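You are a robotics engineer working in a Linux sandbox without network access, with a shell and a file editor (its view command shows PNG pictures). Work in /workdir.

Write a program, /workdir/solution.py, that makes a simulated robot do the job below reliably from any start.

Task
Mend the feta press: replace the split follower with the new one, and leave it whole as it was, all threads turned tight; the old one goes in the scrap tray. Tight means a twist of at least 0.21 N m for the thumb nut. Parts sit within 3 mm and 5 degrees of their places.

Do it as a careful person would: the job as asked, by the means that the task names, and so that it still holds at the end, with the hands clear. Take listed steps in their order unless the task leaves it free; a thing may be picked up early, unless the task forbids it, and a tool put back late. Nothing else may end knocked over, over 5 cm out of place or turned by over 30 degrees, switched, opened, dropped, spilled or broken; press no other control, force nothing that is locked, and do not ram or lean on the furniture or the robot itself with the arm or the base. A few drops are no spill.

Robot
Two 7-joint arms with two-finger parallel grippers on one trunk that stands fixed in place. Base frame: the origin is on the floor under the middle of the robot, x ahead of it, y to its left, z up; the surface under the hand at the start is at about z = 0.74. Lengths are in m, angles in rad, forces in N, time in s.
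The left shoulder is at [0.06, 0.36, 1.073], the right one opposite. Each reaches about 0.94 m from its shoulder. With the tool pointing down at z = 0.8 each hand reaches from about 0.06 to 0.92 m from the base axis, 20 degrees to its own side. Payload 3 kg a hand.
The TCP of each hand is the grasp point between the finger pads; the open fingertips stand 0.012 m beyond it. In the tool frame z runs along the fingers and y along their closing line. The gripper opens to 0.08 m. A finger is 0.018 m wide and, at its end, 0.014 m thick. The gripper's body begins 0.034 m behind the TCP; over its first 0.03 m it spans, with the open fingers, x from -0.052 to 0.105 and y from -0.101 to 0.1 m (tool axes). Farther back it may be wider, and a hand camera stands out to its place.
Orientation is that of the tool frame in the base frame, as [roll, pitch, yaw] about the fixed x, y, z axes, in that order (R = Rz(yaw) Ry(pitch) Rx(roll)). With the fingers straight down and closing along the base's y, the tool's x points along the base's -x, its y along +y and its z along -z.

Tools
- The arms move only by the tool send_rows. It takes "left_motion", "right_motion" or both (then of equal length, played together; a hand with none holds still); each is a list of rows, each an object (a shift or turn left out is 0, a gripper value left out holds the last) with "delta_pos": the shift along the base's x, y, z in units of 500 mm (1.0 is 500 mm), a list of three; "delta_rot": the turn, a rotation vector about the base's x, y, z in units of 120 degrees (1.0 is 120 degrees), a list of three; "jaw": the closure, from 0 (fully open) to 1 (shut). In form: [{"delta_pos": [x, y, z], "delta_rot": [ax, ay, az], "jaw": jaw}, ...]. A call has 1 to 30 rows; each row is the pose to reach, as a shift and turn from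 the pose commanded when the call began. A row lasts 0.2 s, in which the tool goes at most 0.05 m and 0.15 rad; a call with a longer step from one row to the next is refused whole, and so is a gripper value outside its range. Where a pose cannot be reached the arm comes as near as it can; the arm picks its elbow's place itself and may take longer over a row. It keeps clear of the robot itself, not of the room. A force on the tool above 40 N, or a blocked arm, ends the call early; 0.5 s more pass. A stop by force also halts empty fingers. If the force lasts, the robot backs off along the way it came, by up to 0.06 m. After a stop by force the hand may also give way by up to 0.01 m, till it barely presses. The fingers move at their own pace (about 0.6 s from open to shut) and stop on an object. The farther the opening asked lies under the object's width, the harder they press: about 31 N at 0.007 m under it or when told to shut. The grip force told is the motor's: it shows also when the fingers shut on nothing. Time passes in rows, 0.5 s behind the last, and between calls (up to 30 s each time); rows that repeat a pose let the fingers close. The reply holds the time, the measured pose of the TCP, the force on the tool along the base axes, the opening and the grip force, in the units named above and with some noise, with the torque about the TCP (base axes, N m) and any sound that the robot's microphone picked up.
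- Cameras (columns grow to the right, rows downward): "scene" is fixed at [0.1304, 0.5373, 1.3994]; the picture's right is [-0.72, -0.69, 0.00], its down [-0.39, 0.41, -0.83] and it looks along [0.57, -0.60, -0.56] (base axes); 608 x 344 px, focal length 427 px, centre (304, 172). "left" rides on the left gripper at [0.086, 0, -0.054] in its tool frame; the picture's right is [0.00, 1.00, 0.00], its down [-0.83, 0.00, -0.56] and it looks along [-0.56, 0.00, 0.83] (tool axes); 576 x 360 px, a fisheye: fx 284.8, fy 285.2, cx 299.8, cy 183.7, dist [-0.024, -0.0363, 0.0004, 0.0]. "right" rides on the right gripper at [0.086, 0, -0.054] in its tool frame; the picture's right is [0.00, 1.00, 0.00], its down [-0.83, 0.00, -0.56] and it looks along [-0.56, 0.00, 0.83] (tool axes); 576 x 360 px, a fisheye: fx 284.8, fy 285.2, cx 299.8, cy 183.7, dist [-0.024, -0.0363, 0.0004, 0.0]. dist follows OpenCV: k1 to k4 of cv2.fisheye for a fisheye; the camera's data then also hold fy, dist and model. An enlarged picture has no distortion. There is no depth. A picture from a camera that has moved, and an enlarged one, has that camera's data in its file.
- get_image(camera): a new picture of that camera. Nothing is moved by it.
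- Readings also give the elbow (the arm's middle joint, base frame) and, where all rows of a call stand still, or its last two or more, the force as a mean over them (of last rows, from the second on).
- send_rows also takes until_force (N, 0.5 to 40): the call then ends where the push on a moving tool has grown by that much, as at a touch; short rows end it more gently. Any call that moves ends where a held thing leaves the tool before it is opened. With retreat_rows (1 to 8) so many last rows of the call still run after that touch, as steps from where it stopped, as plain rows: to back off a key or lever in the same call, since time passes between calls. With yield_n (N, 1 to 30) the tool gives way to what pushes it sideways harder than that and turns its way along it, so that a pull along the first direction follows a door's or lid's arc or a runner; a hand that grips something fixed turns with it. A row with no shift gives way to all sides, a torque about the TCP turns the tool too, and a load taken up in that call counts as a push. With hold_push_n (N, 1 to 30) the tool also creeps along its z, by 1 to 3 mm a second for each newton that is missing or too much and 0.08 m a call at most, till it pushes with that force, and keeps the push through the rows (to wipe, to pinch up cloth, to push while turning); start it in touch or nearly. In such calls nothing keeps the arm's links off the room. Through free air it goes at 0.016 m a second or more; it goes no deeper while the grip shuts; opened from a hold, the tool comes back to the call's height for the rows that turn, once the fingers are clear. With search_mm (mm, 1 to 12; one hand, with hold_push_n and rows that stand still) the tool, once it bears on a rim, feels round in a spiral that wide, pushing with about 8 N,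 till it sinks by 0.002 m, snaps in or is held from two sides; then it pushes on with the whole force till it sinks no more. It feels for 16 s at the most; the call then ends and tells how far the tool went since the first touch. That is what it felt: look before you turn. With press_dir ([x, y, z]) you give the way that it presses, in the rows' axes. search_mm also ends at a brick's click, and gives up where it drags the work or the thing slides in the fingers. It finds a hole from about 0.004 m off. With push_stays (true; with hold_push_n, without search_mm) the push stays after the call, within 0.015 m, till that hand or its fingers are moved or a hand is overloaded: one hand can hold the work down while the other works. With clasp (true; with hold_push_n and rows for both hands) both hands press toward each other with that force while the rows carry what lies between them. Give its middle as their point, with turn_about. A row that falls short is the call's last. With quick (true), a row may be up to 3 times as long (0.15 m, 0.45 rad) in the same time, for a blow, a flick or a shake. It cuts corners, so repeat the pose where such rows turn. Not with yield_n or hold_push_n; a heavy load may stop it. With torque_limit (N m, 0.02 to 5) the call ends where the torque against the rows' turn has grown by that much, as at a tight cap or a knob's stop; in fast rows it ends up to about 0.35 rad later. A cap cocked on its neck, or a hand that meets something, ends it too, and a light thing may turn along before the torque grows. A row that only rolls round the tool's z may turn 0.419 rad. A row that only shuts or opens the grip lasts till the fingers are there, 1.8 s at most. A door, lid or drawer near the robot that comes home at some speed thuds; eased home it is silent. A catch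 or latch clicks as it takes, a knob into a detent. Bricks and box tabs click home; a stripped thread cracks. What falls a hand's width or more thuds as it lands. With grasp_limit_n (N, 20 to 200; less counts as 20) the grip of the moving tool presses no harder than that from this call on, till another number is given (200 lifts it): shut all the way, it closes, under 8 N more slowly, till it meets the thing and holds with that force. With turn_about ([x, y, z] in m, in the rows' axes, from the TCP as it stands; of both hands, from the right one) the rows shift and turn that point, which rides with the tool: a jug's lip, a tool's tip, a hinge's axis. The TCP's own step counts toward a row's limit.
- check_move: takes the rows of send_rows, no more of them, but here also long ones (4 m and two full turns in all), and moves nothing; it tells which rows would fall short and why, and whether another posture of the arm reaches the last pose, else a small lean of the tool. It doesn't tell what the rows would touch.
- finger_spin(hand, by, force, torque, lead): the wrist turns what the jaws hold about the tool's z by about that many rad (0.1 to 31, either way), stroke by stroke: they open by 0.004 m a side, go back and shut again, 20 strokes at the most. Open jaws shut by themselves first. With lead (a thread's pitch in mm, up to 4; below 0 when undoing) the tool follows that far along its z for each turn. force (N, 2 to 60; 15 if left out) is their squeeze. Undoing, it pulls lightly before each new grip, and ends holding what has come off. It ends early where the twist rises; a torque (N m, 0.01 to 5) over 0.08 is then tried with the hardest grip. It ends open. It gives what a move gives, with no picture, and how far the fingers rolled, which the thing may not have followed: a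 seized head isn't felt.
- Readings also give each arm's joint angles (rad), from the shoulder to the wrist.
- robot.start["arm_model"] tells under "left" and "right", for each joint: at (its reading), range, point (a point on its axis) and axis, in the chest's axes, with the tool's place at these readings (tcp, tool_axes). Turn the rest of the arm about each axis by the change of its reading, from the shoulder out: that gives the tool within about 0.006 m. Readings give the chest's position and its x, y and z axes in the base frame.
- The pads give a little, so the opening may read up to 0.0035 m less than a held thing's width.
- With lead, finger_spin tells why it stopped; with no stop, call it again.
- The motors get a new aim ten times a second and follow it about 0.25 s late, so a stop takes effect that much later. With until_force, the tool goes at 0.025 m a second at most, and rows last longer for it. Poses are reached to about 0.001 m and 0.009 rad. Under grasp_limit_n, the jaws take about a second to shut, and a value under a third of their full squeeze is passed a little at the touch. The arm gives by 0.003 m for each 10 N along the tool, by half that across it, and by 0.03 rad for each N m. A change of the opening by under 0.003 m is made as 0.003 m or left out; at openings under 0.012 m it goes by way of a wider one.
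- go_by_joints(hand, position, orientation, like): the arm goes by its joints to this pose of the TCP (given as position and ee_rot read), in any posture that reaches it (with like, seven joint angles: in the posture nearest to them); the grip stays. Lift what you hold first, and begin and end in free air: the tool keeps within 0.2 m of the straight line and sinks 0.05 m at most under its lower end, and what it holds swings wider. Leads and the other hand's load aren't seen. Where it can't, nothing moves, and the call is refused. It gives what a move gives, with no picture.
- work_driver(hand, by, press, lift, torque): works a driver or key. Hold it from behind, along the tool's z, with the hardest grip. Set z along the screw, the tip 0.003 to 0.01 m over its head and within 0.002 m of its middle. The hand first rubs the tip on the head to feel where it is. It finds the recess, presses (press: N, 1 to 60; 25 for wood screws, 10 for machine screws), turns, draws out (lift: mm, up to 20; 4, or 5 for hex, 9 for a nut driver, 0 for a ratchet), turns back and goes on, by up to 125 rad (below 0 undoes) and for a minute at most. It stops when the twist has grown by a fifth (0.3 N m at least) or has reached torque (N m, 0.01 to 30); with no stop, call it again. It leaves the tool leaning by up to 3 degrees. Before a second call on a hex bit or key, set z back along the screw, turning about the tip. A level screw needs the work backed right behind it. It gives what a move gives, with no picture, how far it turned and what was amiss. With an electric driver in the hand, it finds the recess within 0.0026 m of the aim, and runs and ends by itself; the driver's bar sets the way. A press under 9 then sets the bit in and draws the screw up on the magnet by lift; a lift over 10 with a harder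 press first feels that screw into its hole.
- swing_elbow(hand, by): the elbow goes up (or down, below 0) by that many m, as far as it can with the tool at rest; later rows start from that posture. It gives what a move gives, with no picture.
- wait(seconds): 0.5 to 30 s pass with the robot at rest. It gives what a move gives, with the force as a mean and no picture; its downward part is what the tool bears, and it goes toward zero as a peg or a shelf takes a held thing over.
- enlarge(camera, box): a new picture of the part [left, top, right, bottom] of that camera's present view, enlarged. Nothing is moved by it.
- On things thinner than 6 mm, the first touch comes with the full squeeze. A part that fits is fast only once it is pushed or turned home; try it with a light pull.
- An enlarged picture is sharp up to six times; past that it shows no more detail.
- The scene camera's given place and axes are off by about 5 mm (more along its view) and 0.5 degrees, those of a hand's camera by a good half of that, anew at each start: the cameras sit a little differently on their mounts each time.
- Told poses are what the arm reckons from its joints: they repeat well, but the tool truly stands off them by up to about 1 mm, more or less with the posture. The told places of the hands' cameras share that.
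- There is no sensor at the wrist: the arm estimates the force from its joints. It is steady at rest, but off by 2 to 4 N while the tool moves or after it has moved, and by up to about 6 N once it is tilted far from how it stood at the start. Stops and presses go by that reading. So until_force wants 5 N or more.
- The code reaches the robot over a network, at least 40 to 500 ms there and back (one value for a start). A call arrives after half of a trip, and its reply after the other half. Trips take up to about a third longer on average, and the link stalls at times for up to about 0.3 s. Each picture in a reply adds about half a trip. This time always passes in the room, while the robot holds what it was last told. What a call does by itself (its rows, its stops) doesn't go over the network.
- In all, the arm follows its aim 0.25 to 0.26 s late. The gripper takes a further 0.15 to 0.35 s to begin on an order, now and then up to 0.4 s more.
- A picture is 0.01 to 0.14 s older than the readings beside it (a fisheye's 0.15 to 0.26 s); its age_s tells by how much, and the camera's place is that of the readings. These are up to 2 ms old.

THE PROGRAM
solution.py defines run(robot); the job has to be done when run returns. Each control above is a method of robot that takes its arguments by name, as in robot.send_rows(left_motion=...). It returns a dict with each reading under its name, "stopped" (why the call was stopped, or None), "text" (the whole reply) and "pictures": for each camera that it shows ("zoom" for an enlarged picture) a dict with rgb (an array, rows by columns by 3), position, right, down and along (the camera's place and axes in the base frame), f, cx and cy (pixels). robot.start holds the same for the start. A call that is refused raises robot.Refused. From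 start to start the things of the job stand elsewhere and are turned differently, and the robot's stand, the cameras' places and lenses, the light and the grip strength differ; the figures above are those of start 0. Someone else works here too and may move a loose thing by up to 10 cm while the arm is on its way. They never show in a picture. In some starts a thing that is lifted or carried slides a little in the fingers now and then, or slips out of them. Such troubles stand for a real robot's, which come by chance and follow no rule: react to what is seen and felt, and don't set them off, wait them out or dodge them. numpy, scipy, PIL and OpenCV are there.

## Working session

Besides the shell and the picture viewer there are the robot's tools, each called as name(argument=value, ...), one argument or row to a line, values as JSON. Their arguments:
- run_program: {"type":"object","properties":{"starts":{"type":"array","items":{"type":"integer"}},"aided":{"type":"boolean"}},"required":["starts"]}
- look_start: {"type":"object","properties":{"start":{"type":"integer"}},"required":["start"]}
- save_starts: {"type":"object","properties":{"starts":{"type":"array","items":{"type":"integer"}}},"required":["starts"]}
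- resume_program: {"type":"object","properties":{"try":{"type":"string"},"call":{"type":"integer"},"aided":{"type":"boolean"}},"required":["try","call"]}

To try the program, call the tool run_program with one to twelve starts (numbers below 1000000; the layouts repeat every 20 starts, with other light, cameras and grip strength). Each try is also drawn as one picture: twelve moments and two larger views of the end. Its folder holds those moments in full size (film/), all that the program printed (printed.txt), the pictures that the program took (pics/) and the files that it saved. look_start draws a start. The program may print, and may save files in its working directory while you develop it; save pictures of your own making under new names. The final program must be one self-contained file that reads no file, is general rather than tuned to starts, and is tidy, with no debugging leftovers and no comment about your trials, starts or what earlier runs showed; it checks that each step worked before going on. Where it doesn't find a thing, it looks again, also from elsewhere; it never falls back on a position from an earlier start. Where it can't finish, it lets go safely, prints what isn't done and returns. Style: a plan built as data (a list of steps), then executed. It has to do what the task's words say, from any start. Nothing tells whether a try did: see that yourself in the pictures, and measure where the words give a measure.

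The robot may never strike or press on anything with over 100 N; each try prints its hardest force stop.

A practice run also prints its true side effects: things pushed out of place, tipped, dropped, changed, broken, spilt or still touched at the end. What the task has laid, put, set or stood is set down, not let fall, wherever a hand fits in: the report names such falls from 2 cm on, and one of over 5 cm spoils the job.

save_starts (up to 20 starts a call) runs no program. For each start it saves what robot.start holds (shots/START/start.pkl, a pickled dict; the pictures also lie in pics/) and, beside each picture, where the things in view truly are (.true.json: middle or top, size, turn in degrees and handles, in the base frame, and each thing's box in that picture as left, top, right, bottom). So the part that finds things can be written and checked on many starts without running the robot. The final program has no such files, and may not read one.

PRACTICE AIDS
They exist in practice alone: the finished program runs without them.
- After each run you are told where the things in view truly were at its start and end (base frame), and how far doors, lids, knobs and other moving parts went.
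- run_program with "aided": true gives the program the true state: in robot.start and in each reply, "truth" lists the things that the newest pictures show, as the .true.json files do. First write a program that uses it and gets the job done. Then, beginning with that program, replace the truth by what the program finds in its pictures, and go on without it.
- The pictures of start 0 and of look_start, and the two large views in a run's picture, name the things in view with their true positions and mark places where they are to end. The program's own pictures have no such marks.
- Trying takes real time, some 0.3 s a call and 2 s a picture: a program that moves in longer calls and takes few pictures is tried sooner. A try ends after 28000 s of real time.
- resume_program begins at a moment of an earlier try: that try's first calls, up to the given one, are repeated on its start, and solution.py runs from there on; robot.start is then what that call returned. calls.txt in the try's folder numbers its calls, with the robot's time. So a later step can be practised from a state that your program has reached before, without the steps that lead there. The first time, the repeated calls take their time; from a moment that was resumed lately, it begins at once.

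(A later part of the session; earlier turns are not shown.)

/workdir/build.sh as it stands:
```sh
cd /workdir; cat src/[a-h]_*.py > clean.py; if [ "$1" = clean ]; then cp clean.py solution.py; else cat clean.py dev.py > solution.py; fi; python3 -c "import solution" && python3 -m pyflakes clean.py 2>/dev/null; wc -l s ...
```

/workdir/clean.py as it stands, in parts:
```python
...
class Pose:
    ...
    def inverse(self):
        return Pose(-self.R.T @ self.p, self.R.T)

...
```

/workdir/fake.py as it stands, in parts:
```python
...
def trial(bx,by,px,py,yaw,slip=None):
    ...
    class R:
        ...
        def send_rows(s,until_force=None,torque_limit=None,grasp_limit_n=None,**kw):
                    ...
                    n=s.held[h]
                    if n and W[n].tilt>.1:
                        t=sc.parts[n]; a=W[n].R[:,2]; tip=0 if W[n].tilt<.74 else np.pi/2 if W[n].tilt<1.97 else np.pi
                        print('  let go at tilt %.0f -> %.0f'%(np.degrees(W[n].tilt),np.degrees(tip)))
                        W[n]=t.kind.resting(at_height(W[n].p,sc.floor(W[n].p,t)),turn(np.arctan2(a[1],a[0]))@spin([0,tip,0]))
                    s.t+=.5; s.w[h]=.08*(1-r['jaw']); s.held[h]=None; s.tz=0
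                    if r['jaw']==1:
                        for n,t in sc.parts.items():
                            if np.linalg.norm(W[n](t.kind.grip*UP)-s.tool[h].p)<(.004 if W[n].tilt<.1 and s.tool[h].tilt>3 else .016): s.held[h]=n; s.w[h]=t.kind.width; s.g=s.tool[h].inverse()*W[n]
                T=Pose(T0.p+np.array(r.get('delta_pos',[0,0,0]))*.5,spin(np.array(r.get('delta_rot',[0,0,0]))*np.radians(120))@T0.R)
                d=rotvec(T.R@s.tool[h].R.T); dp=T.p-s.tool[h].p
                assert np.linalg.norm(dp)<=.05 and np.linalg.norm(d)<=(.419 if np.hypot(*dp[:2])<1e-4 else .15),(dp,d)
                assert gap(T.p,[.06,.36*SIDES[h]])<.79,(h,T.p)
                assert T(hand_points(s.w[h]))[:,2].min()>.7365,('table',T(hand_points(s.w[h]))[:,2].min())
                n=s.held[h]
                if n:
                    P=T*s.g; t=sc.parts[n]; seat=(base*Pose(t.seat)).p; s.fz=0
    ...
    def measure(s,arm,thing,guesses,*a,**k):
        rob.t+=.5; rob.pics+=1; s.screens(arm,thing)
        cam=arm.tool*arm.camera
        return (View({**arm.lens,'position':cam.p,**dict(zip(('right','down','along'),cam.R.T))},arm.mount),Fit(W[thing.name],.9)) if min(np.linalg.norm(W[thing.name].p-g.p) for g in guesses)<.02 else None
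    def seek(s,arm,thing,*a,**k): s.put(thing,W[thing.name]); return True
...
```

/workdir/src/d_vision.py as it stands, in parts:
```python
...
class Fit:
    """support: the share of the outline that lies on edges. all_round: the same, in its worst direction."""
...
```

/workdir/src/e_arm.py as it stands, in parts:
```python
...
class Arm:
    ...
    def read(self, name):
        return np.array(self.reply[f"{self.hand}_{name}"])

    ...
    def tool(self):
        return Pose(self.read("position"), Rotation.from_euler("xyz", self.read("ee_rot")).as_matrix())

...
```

```bash
cd /workdir; sed -n 1060,1345p clean.py; cat dev.py chaos.py
```

```text
            left = arm.tool.p[2] - target.p[2]
            for force in (TOUCH, 10):
                if 2 * MM < left < depth - 2.5 * MM:
                    left = self.lower(arm, target, 3 * MM, force, 0.0 if thing.kind is SPACER else 3 * MM)
            if left <= 2 * MM:
                return
            arm.move(Pose(at_height(arm.aim.p, over.p[2]), arm.aim.R), step=0.006)
        raise Trouble(f"the {thing.name} does not go into its place")

    def centre_follower(self, arm):
        """Nudge the follower, and the loose hoop with it, to the middle of the base."""
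        offset = at_height(self.scene.base.pose.p - (arm.tool * arm.grip).p, 0)
        if MM < np.linalg.norm(offset) < 5 * MM:
            arm.go(arm.aim.shifted(offset + MM * UP), step=MM, until_force=TOUCH)

    # -------- turning nuts

    def ring(self, arm, nut, wound):
        """Stand the open fingers round the nut, the wrist wound so far from its middle; returns the nut's rise.

        Small misses are left alone, since the loose press would follow every correction.
        """
        for _ in range(4):
            if gap(arm.tool.p, nut.pose.p) > 5 * MM or arm.tool.p[2] > nut.pose.p[2] + 0.025:
                self.approach(arm, nut)
            if arm.roll(arm.middle_yaw + wound - arm.yaw, opening=NUT_OPENING):
                raise Trouble(f"the hand was stopped while going round the {nut.name}")
            if self.stays(arm, nut):
                miss = nut.pose(NUT.grip * UP) - arm.tool.p
                if np.linalg.norm(miss) > 2.2 * MM:
                    arm.move(arm.aim.shifted(0.7 * miss))
                return nut.pose.p[2] - self.scene.seat_of(nut).p[2]
        raise Trouble(f"the {nut.name} does not keep its place")

    @staticmethod
    def stroke(arm, by, opening=None, **options):
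        """Turn the nut, following the thread."""
        return arm.roll(by, by * PITCH / (2 * np.pi), opening, **options)

    @staticmethod
    def unclasp(arm):
        """Open the fingers round the nut, and shift the hand the way that the nut drew it."""
        drawn = arm.read("force")
        arm.fingers(NUT_OPENING)
        pull = at_height(drawn - arm.read("force"), 0)
        if np.linalg.norm(pull) > 3:
            arm.move(arm.aim.shifted(np.clip(pull, -8, 8) * 0.25 * MM))

    def unscrew(self, arm, nut):
        """Turn the nut past the end of its thread, till a light pull finds it free; returns its pose in the tool."""
        spare = 0
        for _ in range(18):
            spare = 2 if self.ring(arm, nut, -STROKE / 2) < THREAD_LENGTH - 0.8 * MM else spare - 1
            grip = self.grasp(arm, nut)
            if spare < 0:
                gripped, slack = arm.aim, arm.steady("force")
                arm.rise(4 * MM, step=2 * MM)
                if slack - arm.steady("force") < 5:
                    return grip
                arm.move(gripped)
            self.stroke(arm, STROKE)
            self.unclasp(arm)
        raise Trouble(f"the {nut.name} does not come off its thread")

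    def wring(self, arm):
        """Turn the nut on in small steps till it stops and its corners begin to part the fingers.

        Returns the twist that it bore then; 0 if it has not stopped yet.
        """
        arm.fingers(0, grasp_limit_n=200)
        narrowest, twists, parted = arm.opening, [], False
        while len(twists) < 40 and not parted:
            self.stroke(arm, -0.08)
            twists.append(arm.read("wrist_torque")[2])
            narrowest = min(narrowest, arm.opening)
            parted = len(twists) > 1 and arm.opening > narrowest + 0.45 * MM
        self.unclasp(arm)
        return np.mean(twists[-2:]) - arm.steady("wrist_torque") if parted else 0.0

    # -------- the steps of the plan

    def survey(self):
        scene = self.scene
        for spread, height in ((0.2, 1.1), (0.16, 1.2), (0.3, 1.05)):
            for arm in self.arms.values():
                self.travel(arm, Pose(np.array([0.45, arm.side * spread, height]), down()), FULL_OPENING)
            for arm in self.arms.values():
                if scene.board.pose is None:
                    scene.seek(arm, scene.board, np.array([0.62, 0, TABLE]), (0.14, 0.26), spread=0.25)
            if scene.board.pose is None:
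                continue
            wanted = [(scene.base, "left right", (0.1, 0.25)), (scene.tray, "left right", (0.13, 0.35)),
                      (scene.parts["new follower"], "right left", (0.15, 0.35))]
            for thing, hands, reach in wanted:
                for hand in hands.split():
                    if thing.pose is None:
                        scene.seek(self.arms[hand], thing, scene.board.pose.p, reach, scene.board.pose.yaw)
            if all(thing.pose is not None for thing, _, _ in wanted):
                return
        raise Trouble("the board, the press, the tray and the new follower were not all found")

    def calibrate(self, hand):
        """Find how the hand's camera sits on its mount, from views all round the nearer nut."""
        arm, nut = self.use(self.arms[hand]), self.scene.parts[f"{hand} nut"]
        self.sight(arm, nut, [0, 0, 0.04], 0.0)
        middle, crown = arm.middle_yaw, NUT.height * UP
        views, crowns = [], []
        for wound, height, aside in CALIBRATION_VIEWS:
            rotation = down(middle + wound)
            arm.move(Pose(nut.pose.p + crown - rotation @ [0, aside, height], rotation))
            seen = self.scene.measure(arm, nut, [Pose(nut.pose.p)], [0.01, 0.01, 0.01, 0, 0, 0], 0.015)
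            if seen:
                views.append(seen[0])
                crowns.append(seen[1].pose.p + crown)
        if len(views) < len(CALIBRATION_VIEWS) - 1:
            raise Trouble(f"the {nut.name} was not seen from all sides")
        nut.pose = Pose(arm.calibrate(views, crowns, self.scene.seat_of(nut).p[2] + NUT.height) - crown)
        self.scene.gauge(arm, self.scene.base)

    def take_off(self, name):
        thing = self.scene.parts[name]
        if thing.seated:
            arm = self.use(self.nearest(thing.pose.p))
            self.pick(arm, thing)
            self.set_down(arm, self.berth(arm))

    def scrap(self, name):
        thing, tray = self.scene.parts[name], self.scene.tray
        arm = self.fetch(thing, tray.pose.p)
        self.sight(arm, tray, [0.04, 0, self.cruise(arm) - tray.pose.p[2] - TRAY.height], 0.0)
        self.set_down(arm, Pose(at_height(tray.pose.p, self.scene.floor(tray.pose.p, thing))))
        if not self.scene.gauge(arm, tray) or gap(tray.pose.p, thing.pose.p) > 0.022:
            raise Trouble(f"the {name} is not in the tray")

    def put_on(self, name):
        scene, thing = self.scene, self.scene.parts[name]
        if thing.seated:
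            return
        arm = self.fetch(thing, scene.seat_of(thing).p)
        yaw = self.best_yaw(arm, scene.seat_of(thing))
        seat = self.measure_seat(arm, thing, yaw)
        if thing.kind is FOLLOWER:
            scene.gauge(arm, scene.base)
            yaw = self.best_yaw(arm, seat)
        self.insert(arm, seat, yaw)
        if thing.kind is FOLLOWER:
            self.centre_follower(arm)
        self.release(arm)
        if not self.confirm_seat(arm, thing, thing.pose):
            raise Trouble(f"the {name} does not sit in its place")

    def confirm_seat(self, arm, thing, guess):
        """Look whether the part sits in its place on the press, and note it."""
        thing.seated = True
        thing.seated = self.scene.gauge(arm, thing, guess) and self.scene.sits(thing)
        thing.astray = not thing.seated
        return thing.seated

    def run_down(self, name, short):
        """Screw the nut on until it stands so far short of its seat, by its height and by the way it has come."""
        nut = self.scene.parts[name]
        self.put_on(name)
        arm = self.use(self.nearest(nut.pose.p))
        for count in range(16):
            rise = self.ring(arm, nut, STROKE / 2)
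            nut.summit = max(nut.summit, rise)
            if count == 5 and nut.summit - rise < 1.5 * MM:
                nut.seated = False
                break
            to_go = rise - (nut.summit - THREAD_LENGTH) / 2
            by = (to_go - short) / PITCH * 2 * np.pi
            stopped = by > 0 and self.stroke(arm, -min(by, STROKE), 0, grasp_limit_n=30, torque_limit=0.5)
            self.unclasp(arm)
            if by < STROKE or (stopped and to_go < 2.5 * MM):
                return arm.rise(0.04)
        raise Trouble(f"the {name} does not run down its thread")

    def tighten(self, name):
        """Wring the nut until it has twice borne well over the twist that counts as tight."""
        nut = self.scene.parts[name]
        arm, firm = self.use(self.nearest(nut.pose.p)), 0
        for count in range(12):
            self.ring(arm, nut, STROKE / 2 - 0.3 * (count % 3))
            firm += self.wring(arm) > 1.5 * TIGHT
            if firm == 2:
                return arm.rise(0.04)
        raise Trouble(f"the {name} does not get tight")

    def withdraw(self):
        for arm in self.arms.values():
            self.rest(arm)

    # -------- when a step fails

    def recover(self):
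        """Set down what the working hand holds, lift it clear, and stand up whatever has fallen."""
        arm = self.arm
        arm.pause()
        if arm.held:
            self.set_down(arm, self.berth(arm))
        arm.go(arm.aim.shifted(max(0, self.cruise(arm) - arm.aim.p[2]) * UP), max(arm.opening, NUT_OPENING))
        for thing in self.scene.parts.values():
            if thing.astray:
                self.retrieve(thing)

    def retrieve(self, thing):
        """Find a fallen part and set it aside, turning it toward upright as far as the hand can lean."""
        scene, last = self.scene, thing.pose
        arm, landing = self.use(self.nearest(last.p)), scene.landing_of(thing)
        if gap(last.p, landing.p) < 0.1:
            self.hover(arm, at_height(landing.p, scene.top), [0, 0, 0.04], 0.0)
            if self.confirm_seat(arm, thing, landing):
                return
        if thing.pose is last:
            self.find(arm, thing)
            arm = self.use(self.nearest(thing.pose.p))
            self.hover(arm, at_height(thing.middle, scene.top), [-0.03, 0, 0.04], 0.0)
            scene.identify(arm, thing, thing.pose)
        self.pick(arm, thing)
        self.set_down(arm, self.berth(arm))

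    def give_up(self):
        """Lower whatever the hand still holds until it bears, let go, and take the hands away."""
        arm = self.arm
        if arm.held:
            arm.go(Pose(at_height(arm.aim.p, TABLE), arm.aim.R), step=0.005, until_force=8)
            self.release(arm)
        self.withdraw()


# ---------------------------------------------------------------- the plan

ATTEMPTS = 4
RECOVERIES = 8
PLAN = [
    ("find the press, the tray and the new follower", Job.survey),
    ("check the right hand's camera", Job.calibrate, "right"),
    ("check the left hand's camera", Job.calibrate, "left"),
    ("unscrew the left thumb nut", Job.take_off, "left nut"),
    ("unscrew the right thumb nut", Job.take_off, "right nut"),
    ("take off the right spacer", Job.take_off, "right spacer"),
    ("take off the left spacer", Job.take_off, "left spacer"),
    ("take off the crossbar", Job.take_off, "crossbar"),
    ("put the split follower in the scrap tray", Job.scrap, "split follower"),
    ("put the new follower in the hoop", Job.put_on, "new follower"),
    ("put the crossbar back", Job.put_on, "crossbar"),
    ("put the left spacer back", Job.put_on, "left spacer"),
    ("put the right spacer back", Job.put_on, "right spacer"),
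    ("screw on the right thumb nut", Job.run_down, "right nut", 0.0),
    ("screw on the left thumb nut", Job.run_down, "left nut", 1.2 * MM),
    ("tighten the left thumb nut", Job.tighten, "left nut"),
    ("tighten the right thumb nut", Job.tighten, "right nut"),
    ("take the hands away", Job.withdraw),
]


def attempt(robot, action, *arguments):
    """Try one action; says what went wrong, if anything did."""
    try:
        action(*arguments)
        return True
    except (Trouble, robot.Refused) as trouble:
        print(f"Trouble: {trouble}")
        return False


def carry_out(robot, job, action, arguments):
    """Do one step of the plan, tidying up and trying again where it fails."""
    for _ in range(ATTEMPTS):
        if attempt(robot, action, job, *arguments):
            return True
        if not any(attempt(robot, job.recover) for _ in range(RECOVERIES)):
            break
    return False


def run(robot):
    job = Job(robot)
    for index, (_, action, *arguments) in enumerate(PLAN):
        if not carry_out(robot, job, action, arguments):
            attempt(robot, job.give_up)
            print("Not done: " + "; ".join(step[0] for step in PLAN[index:]) + ".")
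            return
    print("The press has its new follower and is tight again; the split one is in the scrap tray.")


# ================= development hooks
import pickle as _pk, time as _tm, traceback as _tb
_L=None; _N=[0]; _J=[None]; _TR=[None]
def _log(*a):
    global _L
    if _L is None: _L=open('log.txt','w')
    j=_J[0]; t=max(x.reply['time'] for x in j.arms.values()) if j else 0
    print('%6.1f'%t,*a,file=_L,flush=True)
def _r(v,k=1000,d=1): return np.round(np.asarray(v)*k,d).tolist()
def _draw(view,shape,pose,screens,name,text):
    im=view.picture['rgb'][:,:,::-1].copy()
    if pose is not None:
        for u in view.project(shape.outline(pose,view.eye,screens)[0]): cv2.circle(im,tuple(np.clip(u*16,-1e6,1e6).astype(int).tolist()),18,(0,0,255),-1,cv2.LINE_AA,4)
    cv2.putText(im,text,(4,im.shape[0]-8),0,0.8,(0,255,0),2); cv2.imwrite(name+'.jpg',im,[1,80])
class _Rob:
    def __init__(s,r): s.r=r; s.start=r.start; s.Refused=r.Refused; s.n=0
    def __getattr__(s,k):
        def f(**kw):
            s.n+=1; o=getattr(s.r,k)(**kw)
            if o.get('truth'): _TR[0]=o['truth']
            h=[l for l in o['text'].split('\n') if 'heard' in l]
            if h: _log('   HEARD',h)
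            return o
        return f
_init=Job.__init__
def _ji(s,robot): _init(s,_Rob(robot)); _J[0]=s
Job.__init__=_ji
_send=Arm.send
def _s(s,steps,opening=None,**kw):
    st=_send(s,steps,opening,**kw); t=s.tool
    _log('  #%d'%s.robot.n,s.hand[0],'n%d'%len(steps),'' if opening is None else 'o%.0f'%(opening*1000),_r(t.p),'y%.2f'%s.yaw,'e',_r(t.p-s.aim.p),'F',s.read('force').tolist(),'Tz',s.read('wrist_torque')[2],'w%.1f'%(s.opening*1000),'j7 %.2f'%s.read('joint angles')[6],('STOP '+st[:150]) if st else '')
    return st
Arm.send=_s
_ref=View.refine; _last=[]
def _rf(v,shape,pose,freedom,slack,screens=(),axes=np.eye(3)):
    f=_ref(v,shape,pose,freedom,slack,screens,axes); _last.append((v,shape,f,screens)); return f
View.refine=_rf
_lc=Arm.look_closely; _lk=Arm.look; _V=[None]
def _lc2(s,*a): _V[0]=_lc(s,*a); return _V[0]
def _lk2(s): _V[0]=_lk(s); _V.append(_V[0]); return _V[0]
Arm.look_closely=_lc2; Arm.look=_lk2
_NAMES={'nut':'thumb nut','spacer':'nylon spacer','hoop':'cheese hoop','press':'press base','board':'press board'}
def _truth(thing,p):
    if not _TR[0]: return ''
    n=_NAMES.get(thing.name.split()[-1],thing.name); c=[t for t in _TR[0] if t['name']==n and 'centre' in t]
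    if not c: return ''
    t=min(c,key=lambda t:gap(t['centre'],p)); return 'TRUE d%s tilt %s'%(_r(p-np.array(t['centre'])),t['tilt'])
def _dump(name,view,arm,thing,sc,**kw):
    _pk.dump(dict(pic=view.picture,mount=arm.mount,tool=(arm.tool.p,arm.tool.R),opening=arm.opening,thing=thing.name,truth=_TR[0],
        things={t.name:(t.pose.p,t.pose.R,t.seated) for t in [sc.board,sc.base,sc.tray,sc.hoop,*sc.studs.values(),*sc.parts.values()] if t.pose is not None},**kw),open(name+'.pkl','wb'))
_me=Scene.measure
def _m(s,arm,thing,guesses,*a,**k):
    _last.clear(); r=_me(s,arm,thing,guesses,*a,**k); _N[0]+=1; name='%03d_%s_%s'%(_N[0],arm.hand[0],thing.name.replace(' ','_'))
    if not _last:
        _log(' GAUGE',name,'nothing')
        if _V[0] is not None: _draw(_V[0],None,None,(),name+'_X','none')
        return r
    v,sh,f,scr=max(_last,key=lambda x:x[2].score())
    _log(' GAUGE',name,'OK' if r else 'FAIL','%.2f/%.2f'%(f.support,f.all_round),_r(f.pose.p),'d',_r(f.pose.p-guesses[0].p),'yaw %.1f tilt %.1f'%(np.degrees(f.pose.yaw),np.degrees(f.pose.tilt)),
         ('grip %s'%_r(arm.tool.inverse()(f.pose.p))) if arm.held is thing else '',_truth(thing,f.pose(thing.kind.height/2*UP)))
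    _draw(v,sh,f.pose,scr,name+('' if r else '_X'),'%.2f'%f.support)
    if f.support<0.6: _dump(name,v,arm,thing,s,guess=(guesses[0].p,guesses[0].R))
    return r
Scene.measure=_m
_se=Scene.seek
def _sk(s,arm,thing,centre,*a,**k):
    _N[0]+=1; name='%03d_%s_seek_%s'%(_N[0],arm.hand[0],thing.name.replace(' ','_')); t0=_tm.process_time()
    r=_se(s,arm,thing,centre,*a,**k); v=_V.pop()
    _log(' SEEK',name,r,_r(thing.pose.p) if r else '','cpu %.1f'%(_tm.process_time()-t0))
    _draw(v,s.shape_of(thing),thing.pose if r else None,(),name,str(r)); _dump(name,v,arm,thing,s,centre=centre)
    return r
Scene.seek=_sk
_ca=Arm.calibrate
def _c(s,*a): r=_ca(s,*a); _log(' MOUNT',s.hand,_r(s.mount),_r(r)); return r
Arm.calibrate=_c
_wr=Job.wring
def _w(s,arm):
    r=_wr(s,arm); g=arm.robot.get_image(camera=arm.hand).get('truth') if r else None
    _log(' WRING %.2f'%r,[(t['centre'],t['yaw']) for t in (g or []) if t['name'] in('thumb nut','press base')])
    if r: print('wring %.2f'%r)
    return r
Job.wring=_w
_sy=Arm.steady
def _y(s,n): r=_sy(s,n); _log('   steady',n,'%.2f'%r); return r
Arm.steady=_y
_at=attempt
def attempt(robot,action,*a):
    _log('STEP',action.__name__,*a[1:])
    def act(*b):
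        try: return action(*b)
        except Exception as e: _log('TROUBLE',repr(e)[:300], '' if isinstance(e,Trouble) else _tb.format_exc()); raise
    return _at(robot,act,*a)


# ================= staged drops, to practise the recovery
_LAY={0:(.636,-.04),1:(.55,.136),2:(.689,.029),3:(.651,.048),4:(.623,.015),5:(.58,-.038),6:(.607,.071),7:(.604,-.05),8:(.604,-.053),9:(.62,-.021),10:(.604,-.075),11:(.603,-.047),12:(.604,.161),13:(.575,.132),14:(.61,.01),15:(.579,-.124),16:(.605,-.05),17:(.612,.076),18:(.63,.034),19:(.665,-.078)}
# name: (x, y in the press's frame, height, yaw, lean)
_DROPS={
 0:{'left nut':(-.2,.1,.86,0,1.9),'right nut':(-.1,-.12,.957,0,1.2),'right spacer':(-.2,-.1,.86,.5,1.5),'left spacer':(0.004,.08,.945,0,0)},
 1:{'left nut':(-.004,.079,.945,0,0),'right nut':(-.22,-.1,.87,0,2.2),'right spacer':(0.005,-.075,.945,0,0),'left spacer':(-.1,.05,.957,0,1.0)},
 3:{'left nut':(-.04,.06,.957,0,0),'right nut':(0.0,-.082,.945,0,0),'right spacer':(-.04,-.07,.957,0,0),'left spacer':(-.25,.1,.957,0,1.4)},
 17:{'left nut':(0.006,.075,.945,0,0),'right nut':(-.2,-.1,.86,0,1.5),'right spacer':(-.1,-.12,.957,0,.6),'crossbar':(-.09,0,.957,None,0)},
}
_TODO=[{}]
_ch=Job.check_hold
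def _chk(s,arm):
    _ch(s,arm); d=_TODO[0].pop(arm.held.name,None)
    if d:
        x,y,z,yaw,lean=d; p=at_height(s.scene.base.pose([x,y,0]),z); thing=arm.held
        _log('DROP',thing.name,d); yaw=arm.yaw if yaw is None else yaw
        if lean>.9:
            yaw=arm.side*np.pi/2+yaw*0 if 0 else -arm.side*2.6
            s.travel(arm,Pose(at_height(p,1.0),down(yaw))); arm.go(Pose(at_height(p,1.0),down(yaw,lean))); arm.go(Pose(at_height(p,max(z,.9)),down(yaw,lean)))
        else: s.travel(arm,Pose(p,down(yaw,lean)))
        arm.held=None; arm.fingers(0.06); 
        if lean>.9: arm.go(arm.aim.shifted(0.1*UP)); arm.go(Pose(arm.aim.p,down(yaw))); arm.go(Pose(arm.aim.p,down(0)))
        arm.held=thing; arm.fingers(0)
Job.check_hold=_chk
_run=run
def run(robot):
    T=[t for t in robot.start.get('truth',[]) if t['name']=='press base']
    key=min(_LAY,key=lambda k:gap(_LAY[k],T[0]['centre'])) if T else None
    if key in _DROPS:
        _TODO[0]=_DROPS[key]; del PLAN[8:-1]
    _run(robot)
```

```bash
cd /workdir; python3 - <<'E'
s=open('fake.py').read()
s=s.replace("Fit(W[thing.name],.9))","Fit(W[thing.name],.9,.9))")
s=s.replace("s.held[h]=n; s.w[h]=t.kind.width; s.g=s.tool[h].inverse()*W[n]","s.held[h]=n; s.g=s.tool[h].inverse()*W[n]; s.w[h]=t.kind.height if abs(s.g.R[1,2])>.7 else t.kind.width")
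open('fake.py','w').write(s)
E
time python3 fake.py
```

```text
l left nut [0.46, 0.2] y-3.0 l0.0>y0.0; r right nut [0.46, -0.28] y-0.9 l0.0>y-0.0; r right spa [0.47, -0.2] y-0.0 l0.0>y-0.0; l left spac [0.47, 0.12] y0.0 l0.0>y0.0; r crossbar [0.46, -0.04] y1.4 l0.0>y1.6; l split fol [0.69, 0.26] y0.0 l0.0>y0.0; The press has its new follower and is tight again; the split one is in the scrap tray.
t 1017 calls 468 pics 139 cpu 7 [304.6, 0.0, 0.0, 0.0, 0.0, 0.0, 0.0]
l left nut [0.39, 0.4] y-3.0 l0.0>y0.0; Trouble: the left nut has slipped from the left hand
l left nut [0.39, 0.4] y2.7 l0.8>y0.0;   let go at tilt 108 -> 90
Trouble: the left nut is not yet seen to stand upright
l left nut [0.39, 0.4] y0.0 l0.5>y0.0;   let go at tilt 36 -> 0
Trouble: the left nut is not yet seen to stand upright
l left nut [0.39, 0.4] y0.0 l0.0>y0.0; l right nut [0.39, -0.08] y-2.4 l0.0>y0.0; l right spa [0.39, 0.0] y0.0 l0.0>y0.0; Trouble: the right spacer has slipped from the left hand
l right spa [0.39, 0.0] y0.3 l0.5>y0.0;   let go at tilt 36 -> 0
Trouble: the right spacer is not yet seen to stand upright
l right spa [0.39, 0.0] y0.0 l0.0>y0.0; l left spac [0.39, 0.32] y0.0 l0.0>y0.0; l crossbar [0.39, 0.16] y-1.4 l0.0>y-1.6; l split fol [0.61, 0.35] y0.0 l0.0>y0.3; The press has its new follower and is tight again; the split one is in the scrap tray.
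t 1171 calls 534 pics 164 cpu 12 [191.0, 0.0, 0.0, 0.0, 0.0, 0.0, 0.0]
r left nut [0.4, 0.12] y-0.9 l0.0>y-0.0; Trouble: the left nut has slipped from the right hand
r left nut [0.4, 0.12] y0.2 l0.4>y-0.0; r right nut [0.4, -0.36] y-0.7 l0.0>y-0.0; Trouble: the right nut has slipped from the right hand
r right nut [0.4, -0.36] y0.3 l0.5>y-0.0; r right spa [0.4, -0.28] y-0.0 l0.0>y-0.0; r left spac [0.4, 0.04] y-0.0 l0.0>y-0.0; r crossbar [0.4, -0.12] y1.9 l0.0>y1.6; Trouble: the crossbar has slipped from the right hand
r crossbar [0.4, -0.12] y-0.6 l0.0>y1.6; l split fol [0.62, 0.11] y0.0 l0.0>y0.0; Trouble: the new follower has slipped from the right hand
r new follo [0.35, -0.44] y2.0 l0.8>y-0.0;   let go at tilt 18 -> 0
Trouble: the new follower is not yet seen to stand upright
r new follo [0.35, -0.44] y-0.0 l0.0>y-0.0; The press has its new follower and is tight again; the split one is in the scrap tray.
t 1189 calls 540 pics 168 cpu 10 [241.6, 0.0, 0.0, 0.0, 0.0, 0.0, 0.0]
l left nut [0.49, 0.27] y-3.0 l0.0>y0.0; Trouble: the left nut has slipped from the left hand
l left nut [0.49, 0.27] y-2.1 l0.4>y-2.1;   let go at tilt 108 -> 90
Trouble: the left nut is not yet seen to stand upright
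l left nut [0.49, 0.27] y1.0 l0.5>y0.0;   let go at tilt 36 -> 0
Trouble: the left nut is not yet seen to stand upright
l left nut [0.49, 0.27] y0.0 l0.0>y0.0; r right nut [0.49, -0.21] y-0.9 l0.0>y-0.0; Trouble: the right nut has slipped from the right hand
r right nut [0.49, -0.21] y2.0 l0.0>y-0.0;   let go at tilt 64 -> 90
Trouble: the right nut is not yet seen to stand upright
r right nut [0.49, -0.21] y-0.0 l0.5>y-0.0;   let go at tilt 36 -> 0
Trouble: the right nut is not yet seen to stand upright
r right nut [0.49, -0.21] y-0.0 l0.0>y-0.0; r right spa [0.5, -0.13] y-0.0 l0.0>y-0.0; l left spac [0.5, 0.19] y0.0 l0.0>y0.0; l crossbar [0.49, 0.03] y-2.0 l0.0>y-1.6; l split fol [0.72, 0.24] y0.0 l0.0>y0.0; The press has its new follower and is tight again; the split one is in the scrap tray.
t 1241 calls 556 pics 169 cpu 12 [212.3, 0.0, 0.0, 0.0, 0.0, 0.0, 0.0]
l left nut [0.4, 0.38] y-3.0 l0.0>y0.0; l right nut [0.4, -0.1] y-3.0 l0.0>y0.0; l right spa [0.41, -0.02] y0.0 l0.0>y0.0; l left spac [0.41, 0.3] y0.0 l0.0>y0.0; l crossbar [0.38, 0.14] y-2.0 l0.0>y-1.6; l split fol [0.63, 0.33] y0.0 l0.0>y0.0; The press has its new follower and is tight again; the split one is in the scrap tray.
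t 995 calls 461 pics 139 cpu 6 [209.5, 0.0, 0.0, 0.0, 0.0, 0.0, 0.0]
real	0m50.515s
user	0m49.203s
sys	0m0.112s
```

```bash
cd /workdir; sh build.sh; cat clean.py dev.py chaos.py > solution.py; python3 -c "import solution"
```

```text
1437 solution.py
```

run_program(
  starts=[8,9,10,19,0,1,3,17],
  aided=true,
)

```text
start 8: the program ran to its end; ended at 1101 s after 757 calls; force stops 0; side effects: none; picture: runs/013_start8/film.png
truly, at the start (base frame, m): press base middle [0.604, -0.053, 0.828], turned -86.0 degrees; cheese hoop middle [0.604, -0.053, 0.799], turned -86.0 degrees; new follower middle [0.577, -0.258, 0.794], turned -172.0 degrees; crossbar middle [0.604, -0.053, 0.867], turned -86.0 degrees; nylon spacer middle [0.598, 0.022, 0.885], turned -86.0 degrees; nylon spacer middle [0.61, -0.128, 0.885], turned -86.0 degrees; thumb nut middle [0.598, 0.022, 0.903], turned -86.0 degrees; thumb nut middle [0.61, -0.128, 0.903], turned -86.0 degrees; split follower middle [0.604, -0.053, 0.814], turned -86.0 degrees; feta scrap top [0.617, 0.236, 0.753], turned -87.0 degrees; scrap tray middle [0.617, 0.236, 0.761], turned -87.0 degrees
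truly, at the end (base frame, m): press base middle [0.603, -0.061, 0.828], turned -93.0 degrees; cheese hoop middle [0.604, -0.061, 0.799], turned -93.0 degrees; new follower middle [0.604, -0.06, 0.814], turned 135.0 degrees; crossbar middle [0.604, -0.061, 0.867], turned -93.0 degrees; nylon spacer middle [0.607, 0.014, 0.885], turned -72.0 degrees; nylon spacer middle [0.599, -0.136, 0.885], turned -91.0 degrees; thumb nut middle [0.607, 0.014, 0.903], turned -179.0 degrees; thumb nut middle [0.6, -0.135, 0.903], turned -43.0 degrees; split follower middle [0.619, 0.235, 0.798], turned -141.0 degrees; feta scrap top [0.617, 0.235, 0.753], turned -87.0 degrees; red t-shirt middle [0.668, -0.566, 0.772], its own corners (two of the hem, then the upper outer ends) [[0.589, -0.57, 0.741], [0.661, -0.562, 0.741], [0.717, -0.664, 0.741], [0.613, -0.489, 0.741]], the middle of its top edge [0.752, -0.588, 0.745], 20% lying open; scrap tray middle [0.617, 0.235, 0.761], turned -87.0 degrees
wring 0.67
wring 0.65
wring 0.56
wring 0.37
The press has its new follower and is tight again; the split one is in the scrap tray.

start 9: the program ran to its end; ended at 1123 s after 719 calls; force stops 0; side effects: none; picture: runs/013_start9/film.png
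truly, at the start (base frame, m): press base middle [0.62, -0.021, 0.828], turned -85.0 degrees; cheese hoop middle [0.62, -0.021, 0.799], turned -85.0 degrees; new follower middle [0.625, -0.217, 0.794], turned 161.0 degrees; crossbar middle [0.62, -0.021, 0.867], turned -85.0 degrees; nylon spacer middle [0.614, 0.054, 0.885], turned -85.0 degrees; nylon spacer middle [0.627, -0.095, 0.885], turned -85.0 degrees; thumb nut middle [0.614, 0.054, 0.903], turned -85.0 degrees; thumb nut middle [0.627, -0.095, 0.903], turned -85.0 degrees; split follower middle [0.62, -0.021, 0.814], turned -85.0 degrees; feta scrap top [0.683, 0.239, 0.753], turned -91.0 degrees; scrap tray middle [0.683, 0.239, 0.761], turned -91.0 degrees; press board middle [0.638, -0.015, 0.744], turned -91.0 degrees; press leaflet middle [0.894, -0.107, 0.873], turned -90.0 degrees
truly, at the end (base frame, m): press base middle [0.616, -0.023, 0.828], turned -89.0 degrees; cheese hoop middle [0.615, -0.023, 0.799], turned -89.0 degrees; new follower middle [0.615, -0.023, 0.814], turned -120.0 degrees; crossbar middle [0.616, -0.024, 0.867], turned -88.0 degrees; nylon spacer middle [0.614, 0.051, 0.885], turned -69.0 degrees; nylon spacer middle [0.617, -0.099, 0.885], turned -88.0 degrees; thumb nut middle [0.614, 0.052, 0.903], turned -23.0 degrees; thumb nut middle [0.618, -0.098, 0.903], turned 33.0 degrees; split follower middle [0.68, 0.24, 0.798], turned -139.0 degrees; feta scrap top [0.683, 0.239, 0.753], turned -91.0 degrees; red t-shirt middle [0.718, -0.566, 0.772], its own corners (two of the hem, then the upper outer ends) [[0.639, -0.57, 0.741], [0.711, -0.562, 0.741], [0.767, -0.664, 0.741], [0.663, -0.489, 0.741]], the middle of its top edge [0.802, -0.588, 0.745], 20% lying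 open
wring 0.67
wring 0.65
wring 0.60
wring 0.61
The press has its new follower and is tight again; the split one is in the scrap tray.

start 10: the program ran to its end; ended at 1090 s after 730 calls; force stops 0; side effects: none; picture: runs/013_start10/film.png
truly, at the start (base frame, m): press base middle [0.604, -0.075, 0.828], turned -87.0 degrees; cheese hoop middle [0.604, -0.075, 0.799], turned -87.0 degrees; new follower middle [0.615, -0.262, 0.794], turned 102.0 degrees; crossbar middle [0.604, -0.075, 0.867], turned -87.0 degrees; nylon spacer middle [0.6, 0.0, 0.885], turned -87.0 degrees; nylon spacer middle [0.608, -0.15, 0.885], turned -87.0 degrees; thumb nut middle [0.6, 0.0, 0.903], turned -87.0 degrees; thumb nut middle [0.608, -0.15, 0.903], turned -87.0 degrees; split follower middle [0.604, -0.075, 0.814], turned -87.0 degrees; feta scrap top [0.628, 0.18, 0.753], turned -91.0 degrees; scrap tray middle [0.628, 0.18, 0.761], turned -91.0 degrees; press leaflet middle [0.836, -0.116, 0.873], turned -90.0 degrees; red t-shirt middle [0.668, -0.565, 0.772], its own corners (two of the hem, then the upper outer ends) [[0.589, -0.57, 0.741], [0.661, -0.561, 0.741], [0.718, -0.664, 0.741], [0.613, -0.489, 0.741]], the middle of its top edge [0.752, -0.588, 0.745], 20% lying open; press board middle [0.585, -0.075, 0.744], turned -91.0 degrees
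truly, at the end (base frame, m): press base middle [0.601, -0.076, 0.828], turned -89.0 degrees; cheese hoop middle [0.601, -0.075, 0.799], turned -89.0 degrees; new follower middle [0.6, -0.075, 0.814], turned 85.0 degrees; crossbar middle [0.602, -0.076, 0.867], turned -89.0 degrees; nylon spacer middle [0.6, -0.001, 0.885], turned -68.0 degrees; nylon spacer middle [0.603, -0.151, 0.885], turned -87.0 degrees; thumb nut middle [0.599, -0.001, 0.903], turned 1.0 degrees; thumb nut middle [0.603, -0.151, 0.903], turned 16.0 degrees; split follower middle [0.628, 0.179, 0.798], turned -140.0 degrees; feta scrap top [0.629, 0.18, 0.753], turned -91.0 degrees; red t-shirt middle [0.668, -0.565, 0.772], its own corners (two of the hem, then the upper outer ends) [[0.589, -0.57, 0.741], [0.661, -0.561, 0.741], [0.718, -0.664, 0.741], [0.613, -0.489, 0.741]], the middle of its top edge [0.752, -0.588, 0.745], 20% lying open
wring 0.52
wring 0.47
wring 0.66
wring 0.44
The press has its new follower and is tight again; the split one is in the scrap tray.

start 19: the program ran to its end; ended at 1291 s after 786 calls; force stops 0; side effects: none; picture: runs/013_start19/film.png
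truly, at the start (base frame, m): press base middle [0.665, -0.078, 0.828], turned -99.0 degrees; cheese hoop middle [0.665, -0.078, 0.799], turned -99.0 degrees; new follower middle [0.634, -0.24, 0.794], turned 180.0 degrees; crossbar middle [0.665, -0.078, 0.867], turned -99.0 degrees; nylon spacer middle [0.676, -0.003, 0.885], turned -99.0 degrees; nylon spacer middle [0.653, -0.152, 0.885], turned -99.0 degrees; thumb nut middle [0.676, -0.003, 0.903], turned -99.0 degrees; thumb nut middle [0.653, -0.152, 0.903], turned -99.0 degrees; split follower middle [0.665, -0.078, 0.814], turned -99.0 degrees; feta scrap top [0.682, 0.203, 0.753], turned -93.0 degrees; press board middle [0.627, -0.049, 0.744], turned -93.0 degrees; red t-shirt middle [0.718, -0.515, 0.772], its own corners (two of the hem, then the upper outer ends) [[0.639, -0.52, 0.741], [0.711, -0.511, 0.741], [0.768, -0.614, 0.741], [0.663, -0.439, 0.741]], the middle of its top edge [0.802, -0.538, 0.745], 20% lying open; scrap tray middle [0.682, 0.203, 0.761], turned -93.0 degrees
truly, at the end (base frame, m): press base middle [0.657, -0.077, 0.828], turned -101.0 degrees; cheese hoop middle [0.657, -0.075, 0.799], turned -101.0 degrees; new follower middle [0.657, -0.075, 0.814], turned 178.0 degrees; crossbar middle [0.657, -0.076, 0.867], turned -101.0 degrees; nylon spacer middle [0.672, -0.003, 0.885], turned -84.0 degrees; nylon spacer middle [0.643, -0.15, 0.885], turned -101.0 degrees; thumb nut middle [0.671, -0.004, 0.903], turned -82.0 degrees; thumb nut middle [0.643, -0.151, 0.903], turned -76.0 degrees; split follower middle [0.684, 0.203, 0.798], turned -139.0 degrees; feta scrap top [0.682, 0.203, 0.753], turned -93.0 degrees; red t-shirt middle [0.718, -0.515, 0.772], its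 own corners (two of the hem, then the upper outer ends) [[0.639, -0.52, 0.741], [0.711, -0.511, 0.741], [0.768, -0.614, 0.741], [0.663, -0.439, 0.741]], the middle of its top edge [0.802, -0.538, 0.745], 20% lying open
wring 0.59
wring 0.62
wring 0.59
wring 0.61
The press has its new follower and is tight again; the split one is in the scrap tray.

start 0: the program ran to its end; ended at 2290 s after 635 calls; force stops 0; side effects: none; picture: runs/013_start0/film.png
truly, at the start (base frame, m): press base middle [0.636, -0.04, 0.828], turned -100.0 degrees; cheese hoop middle [0.636, -0.04, 0.799], turned -100.0 degrees; new follower middle [0.684, -0.253, 0.794], turned 167.0 degrees; crossbar middle [0.636, -0.04, 0.867], turned -100.0 degrees; nylon spacer middle [0.649, 0.034, 0.885], turned -100.0 degrees; nylon spacer middle [0.624, -0.114, 0.885], turned -100.0 degrees; thumb nut middle [0.649, 0.034, 0.903], turned -100.0 degrees; thumb nut middle [0.624, -0.114, 0.903], turned -100.0 degrees; split follower middle [0.636, -0.04, 0.814], turned -100.0 degrees; feta scrap top [0.687, 0.25, 0.753], turned -90.0 degrees; scrap tray middle [0.687, 0.25, 0.761], turned -90.0 degrees; press board middle [0.648, -0.005, 0.744], turned -90.0 degrees; press leaflet middle [0.901, -0.003, 0.873], turned -89.0 degrees
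truly, at the end (base frame, m): press base middle [0.638, -0.042, 0.828], turned -100.0 degrees; cheese hoop middle [0.638, -0.042, 0.799], turned -100.0 degrees; new follower middle [0.684, -0.253, 0.794], turned 167.0 degrees; crossbar middle [0.638, -0.042, 0.867], turned -100.0 degrees; nylon spacer middle [0.651, 0.032, 0.885], turned -83.0 degrees; nylon spacer middle [0.625, -0.116, 0.885], turned -98.0 degrees; thumb nut middle [0.468, 0.207, 0.748], turned -103.0 degrees; thumb nut middle [0.557, -0.052, 0.763], turned -123.0 degrees; split follower middle [0.638, -0.042, 0.814], turned -100.0 degrees; feta scrap top [0.688, 0.25, 0.753], turned -90.0 degrees; red t-shirt middle [0.718, -0.566, 0.772], its own corners (two of the hem, then the upper outer ends) [[0.639, -0.57, 0.741], [0.711, -0.562, 0.741], [0.767, -0.664, 0.741], [0.663, -0.489, 0.741]], the middle of its top edge [0.802, -0.588, 0.745], 20% lying open; scrap tray middle [0.688, 0.25, 0.761], turned -90.0 degrees
Trouble: the left nut has slipped from the left hand
Trouble: the right nut has slipped from the right hand
Trouble: the right nut was not found
Trouble: the right nut was not found
Trouble: the right nut was not found
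Trouble: the right nut was not found
Trouble: the right nut was not found
Trouble: the right nut was not found
Trouble: the right nut was not found
Trouble: the right nut was not found
Not done: unscrew the right thumb nut; take off the right spacer; take off the left spacer; take off the crossbar; take the hands away.

start 1: the program ran to its end; ended at 1546 s after 687 calls; force stops 0; side effects: feta spacer is still touched; picture: runs/013_start1/film.png
truly, at the start (base frame, m): press base middle [0.55, 0.136, 0.828], turned -89.0 degrees; cheese hoop middle [0.55, 0.136, 0.799], turned -89.0 degrees; new follower middle [0.574, -0.155, 0.794], turned -120.0 degrees; crossbar middle [0.55, 0.136, 0.867], turned -89.0 degrees; nylon spacer middle [0.549, 0.211, 0.885], turned -89.0 degrees; nylon spacer middle [0.551, 0.061, 0.885], turned -89.0 degrees; thumb nut middle [0.549, 0.211, 0.903], turned -89.0 degrees; thumb nut middle [0.551, 0.061, 0.903], turned -89.0 degrees; split follower middle [0.55, 0.136, 0.814], turned -89.0 degrees; feta scrap top [0.632, 0.324, 0.753], turned -90.0 degrees; press board middle [0.59, 0.069, 0.744], turned -90.0 degrees; scrap tray middle [0.632, 0.324, 0.761], turned -90.0 degrees
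truly, at the end (base frame, m): press base middle [0.55, 0.135, 0.828], turned -88.0 degrees; cheese hoop middle [0.549, 0.137, 0.799], turned -89.0 degrees; new follower middle [0.574, -0.155, 0.794], turned -120.0 degrees; crossbar middle [0.55, 0.136, 0.867], turned -88.0 degrees; nylon spacer middle [0.17, 0.26, 0.744], turned 150.0 degrees; nylon spacer middle [0.406, -0.027, 0.75], turned -24.0 degrees; thumb nut middle [0.4, 0.375, 0.748], turned 23.0 degrees; thumb nut middle [0.402, -0.105, 0.748], turned -157.0 degrees; split follower middle [0.55, 0.136, 0.814], turned -88.0 degrees; feta scrap top [0.632, 0.324, 0.753], turned -90.0 degrees; scrap tray middle [0.632, 0.324, 0.761], turned -90.0 degrees; red t-shirt middle [0.668, -0.416, 0.772], its own corners (two of the hem, then the upper outer ends) [[0.589, -0.42, 0.741], [0.661, -0.412, 0.741], [0.717, -0.514, 0.741], [0.613, -0.339, 0.741]], the middle of its top edge [0.752, -0.438, 0.745], 20% lying open; press board middle [0.591, 0.069, 0.744], turned -90.0 degrees
Trouble: the left nut has slipped from the left hand
Trouble: the right nut has slipped from the left hand
Trouble: the right nut is not yet seen to stand upright
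Trouble: the right spacer has slipped from the left hand
Trouble: the fingers did not get round the right spacer
Trouble: the fingers did not get round the right spacer
Trouble: the left spacer has slipped from the left hand
Trouble: the fingers did not get round the left spacer
Trouble: the fingers did not get round the left spacer
Trouble: the left hand was stopped: the hand fell short of its aim
Trouble: the left hand was stopped: the hand fell short of its aim
Trouble: the left hand was stopped: the hand fell short of its aim
Trouble: the left hand was stopped: the hand fell short of its aim
Trouble: the left hand was stopped: the hand fell short of its aim
Trouble: the left hand was stopped: the hand fell short of its aim
Trouble: the left hand was stopped: the hand fell short of its aim
Not done: take off the left spacer; take off the crossbar; take the hands away.

start 3: the program ran to its end; ended at 967 s after 414 calls; force stops 0; side effects: none; picture: runs/013_start3/film.png
truly, at the start (base frame, m): press base middle [0.651, 0.048, 0.828], turned -100.0 degrees; cheese hoop middle [0.651, 0.048, 0.799], turned -100.0 degrees; new follower middle [0.633, -0.145, 0.794], turned 31.0 degrees; crossbar middle [0.651, 0.048, 0.867], turned -100.0 degrees; nylon spacer middle [0.664, 0.122, 0.885], turned -100.0 degrees; nylon spacer middle [0.638, -0.026, 0.885], turned -100.0 degrees; thumb nut middle [0.664, 0.122, 0.903], turned -100.0 degrees; thumb nut middle [0.638, -0.026, 0.903], turned -100.0 degrees; split follower middle [0.651, 0.048, 0.814], turned -100.0 degrees; feta scrap top [0.649, 0.3, 0.753], turned -86.0 degrees; scrap tray middle [0.649, 0.3, 0.761], turned -86.0 degrees; press board middle [0.624, 0.043, 0.744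], turned -86.0 degrees; red t-shirt middle [0.718, -0.466, 0.772], its own corners (two of the hem, then the upper outer ends) [[0.639, -0.47, 0.741], [0.711, -0.462, 0.741], [0.767, -0.564, 0.741], [0.663, -0.389, 0.741]], the middle of its top edge [0.802, -0.488, 0.745], 20% lying open
truly, at the end (base frame, m): press base middle [0.653, 0.048, 0.828], turned -100.0 degrees; cheese hoop middle [0.653, 0.047, 0.799], turned -99.0 degrees; new follower middle [0.633, -0.145, 0.794], turned 31.0 degrees; crossbar middle [0.653, 0.047, 0.867], turned -100.0 degrees; nylon spacer middle [0.666, 0.122, 0.885], turned -90.0 degrees; nylon spacer middle [0.64, -0.026, 0.885], turned -100.0 degrees; thumb nut middle [0.622, 0.114, 0.777], turned 158.0 degrees; thumb nut middle [0.64, -0.025, 0.903], turned -100.0 degrees; split follower middle [0.653, 0.048, 0.814], turned -100.0 degrees; feta scrap top [0.649, 0.3, 0.753], turned -86.0 degrees; scrap tray middle [0.649, 0.3, 0.761], turned -86.0 degrees; red t-shirt middle [0.718, -0.466, 0.772], its own corners (two of the hem, then the upper outer ends) [[0.639, -0.47, 0.741], [0.711, -0.462, 0.741], [0.767, -0.564, 0.741], [0.663, -0.389, 0.741]], the middle of its top edge [0.802, -0.488, 0.745], 20% lying open
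Trouble: the left nut has slipped from the left hand
Trouble: the fingers did not get round the left nut
Trouble: the fingers did not get round the left nut
Trouble: the fingers did not get round the left nut
Trouble: the fingers did not get round the left nut
Trouble: the fingers did not get round the left nut
Trouble: the fingers did not get round the left nut
Trouble: the fingers did not get round the left nut
Trouble: the fingers did not get round the left nut
Not done: unscrew the left thumb nut; unscrew the right thumb nut; take off the right spacer; take off the left spacer; take off the crossbar; take the hands away.

start 17: the program ran to its end; ended at 688 s after 309 calls; force stops 0; side effects: none; picture: runs/013_start17/film.png
truly, at the start (base frame, m): press base middle [0.612, 0.076, 0.828], turned -104.0 degrees; cheese hoop middle [0.612, 0.076, 0.799], turned -104.0 degrees; new follower middle [0.554, -0.118, 0.794], turned -146.0 degrees; crossbar middle [0.612, 0.076, 0.867], turned -104.0 degrees; nylon spacer middle [0.63, 0.149, 0.885], turned -104.0 degrees; nylon spacer middle [0.593, 0.004, 0.885], turned -104.0 degrees; thumb nut middle [0.63, 0.149, 0.903], turned -104.0 degrees; thumb nut middle [0.593, 0.004, 0.903], turned -104.0 degrees; split follower middle [0.612, 0.076, 0.814], turned -104.0 degrees; feta scrap top [0.629, 0.296, 0.753], turned -89.0 degrees; scrap tray middle [0.629, 0.296, 0.761], turned -89.0 degrees; press board middle [0.594, 0.041, 0.744], turned -89.0 degrees
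truly, at the end (base frame, m): press base middle [0.612, 0.078, 0.828], turned -103.0 degrees; cheese hoop middle [0.611, 0.077, 0.799], turned -104.0 degrees; new follower middle [0.554, -0.118, 0.794], turned -146.0 degrees; crossbar middle [0.611, 0.078, 0.867], turned -103.0 degrees; nylon spacer middle [0.628, 0.151, 0.885], turned -92.0 degrees; nylon spacer middle [0.594, 0.005, 0.885], turned -102.0 degrees; thumb nut middle [0.751, 0.117, 0.754], turned 93.0 degrees; thumb nut middle [0.594, 0.005, 0.903], turned -103.0 degrees; split follower middle [0.612, 0.078, 0.814], turned -104.0 degrees; feta scrap top [0.629, 0.296, 0.753], turned -89.0 degrees; red t-shirt middle [0.668, -0.465, 0.772], its own corners (two of the hem, then the upper outer ends) [[0.589, -0.47, 0.741], [0.661, -0.461, 0.741], [0.718, -0.564, 0.741], [0.613, -0.389, 0.741]], the middle of its top edge [0.752, -0.488, 0.745], 20% lying open; scrap tray middle [0.629, 0.296, 0.761], turned -89.0 degrees
Trouble: the left nut has slipped from the left hand
Trouble: the left nut is out of the left hand's reach
Trouble: the left nut is out of the left hand's reach
Trouble: the left nut is out of the left hand's reach
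Trouble: the left nut is out of the left hand's reach
Trouble: the left nut is out of the left hand's reach
Trouble: the left nut is out of the left hand's reach
Trouble: the left nut is out of the left hand's reach
Trouble: the left nut is out of the left hand's reach
Not done: unscrew the left thumb nut; unscrew the right thumb nut; take off the right spacer; take off the left spacer; take off the crossbar; take the hands away.
```

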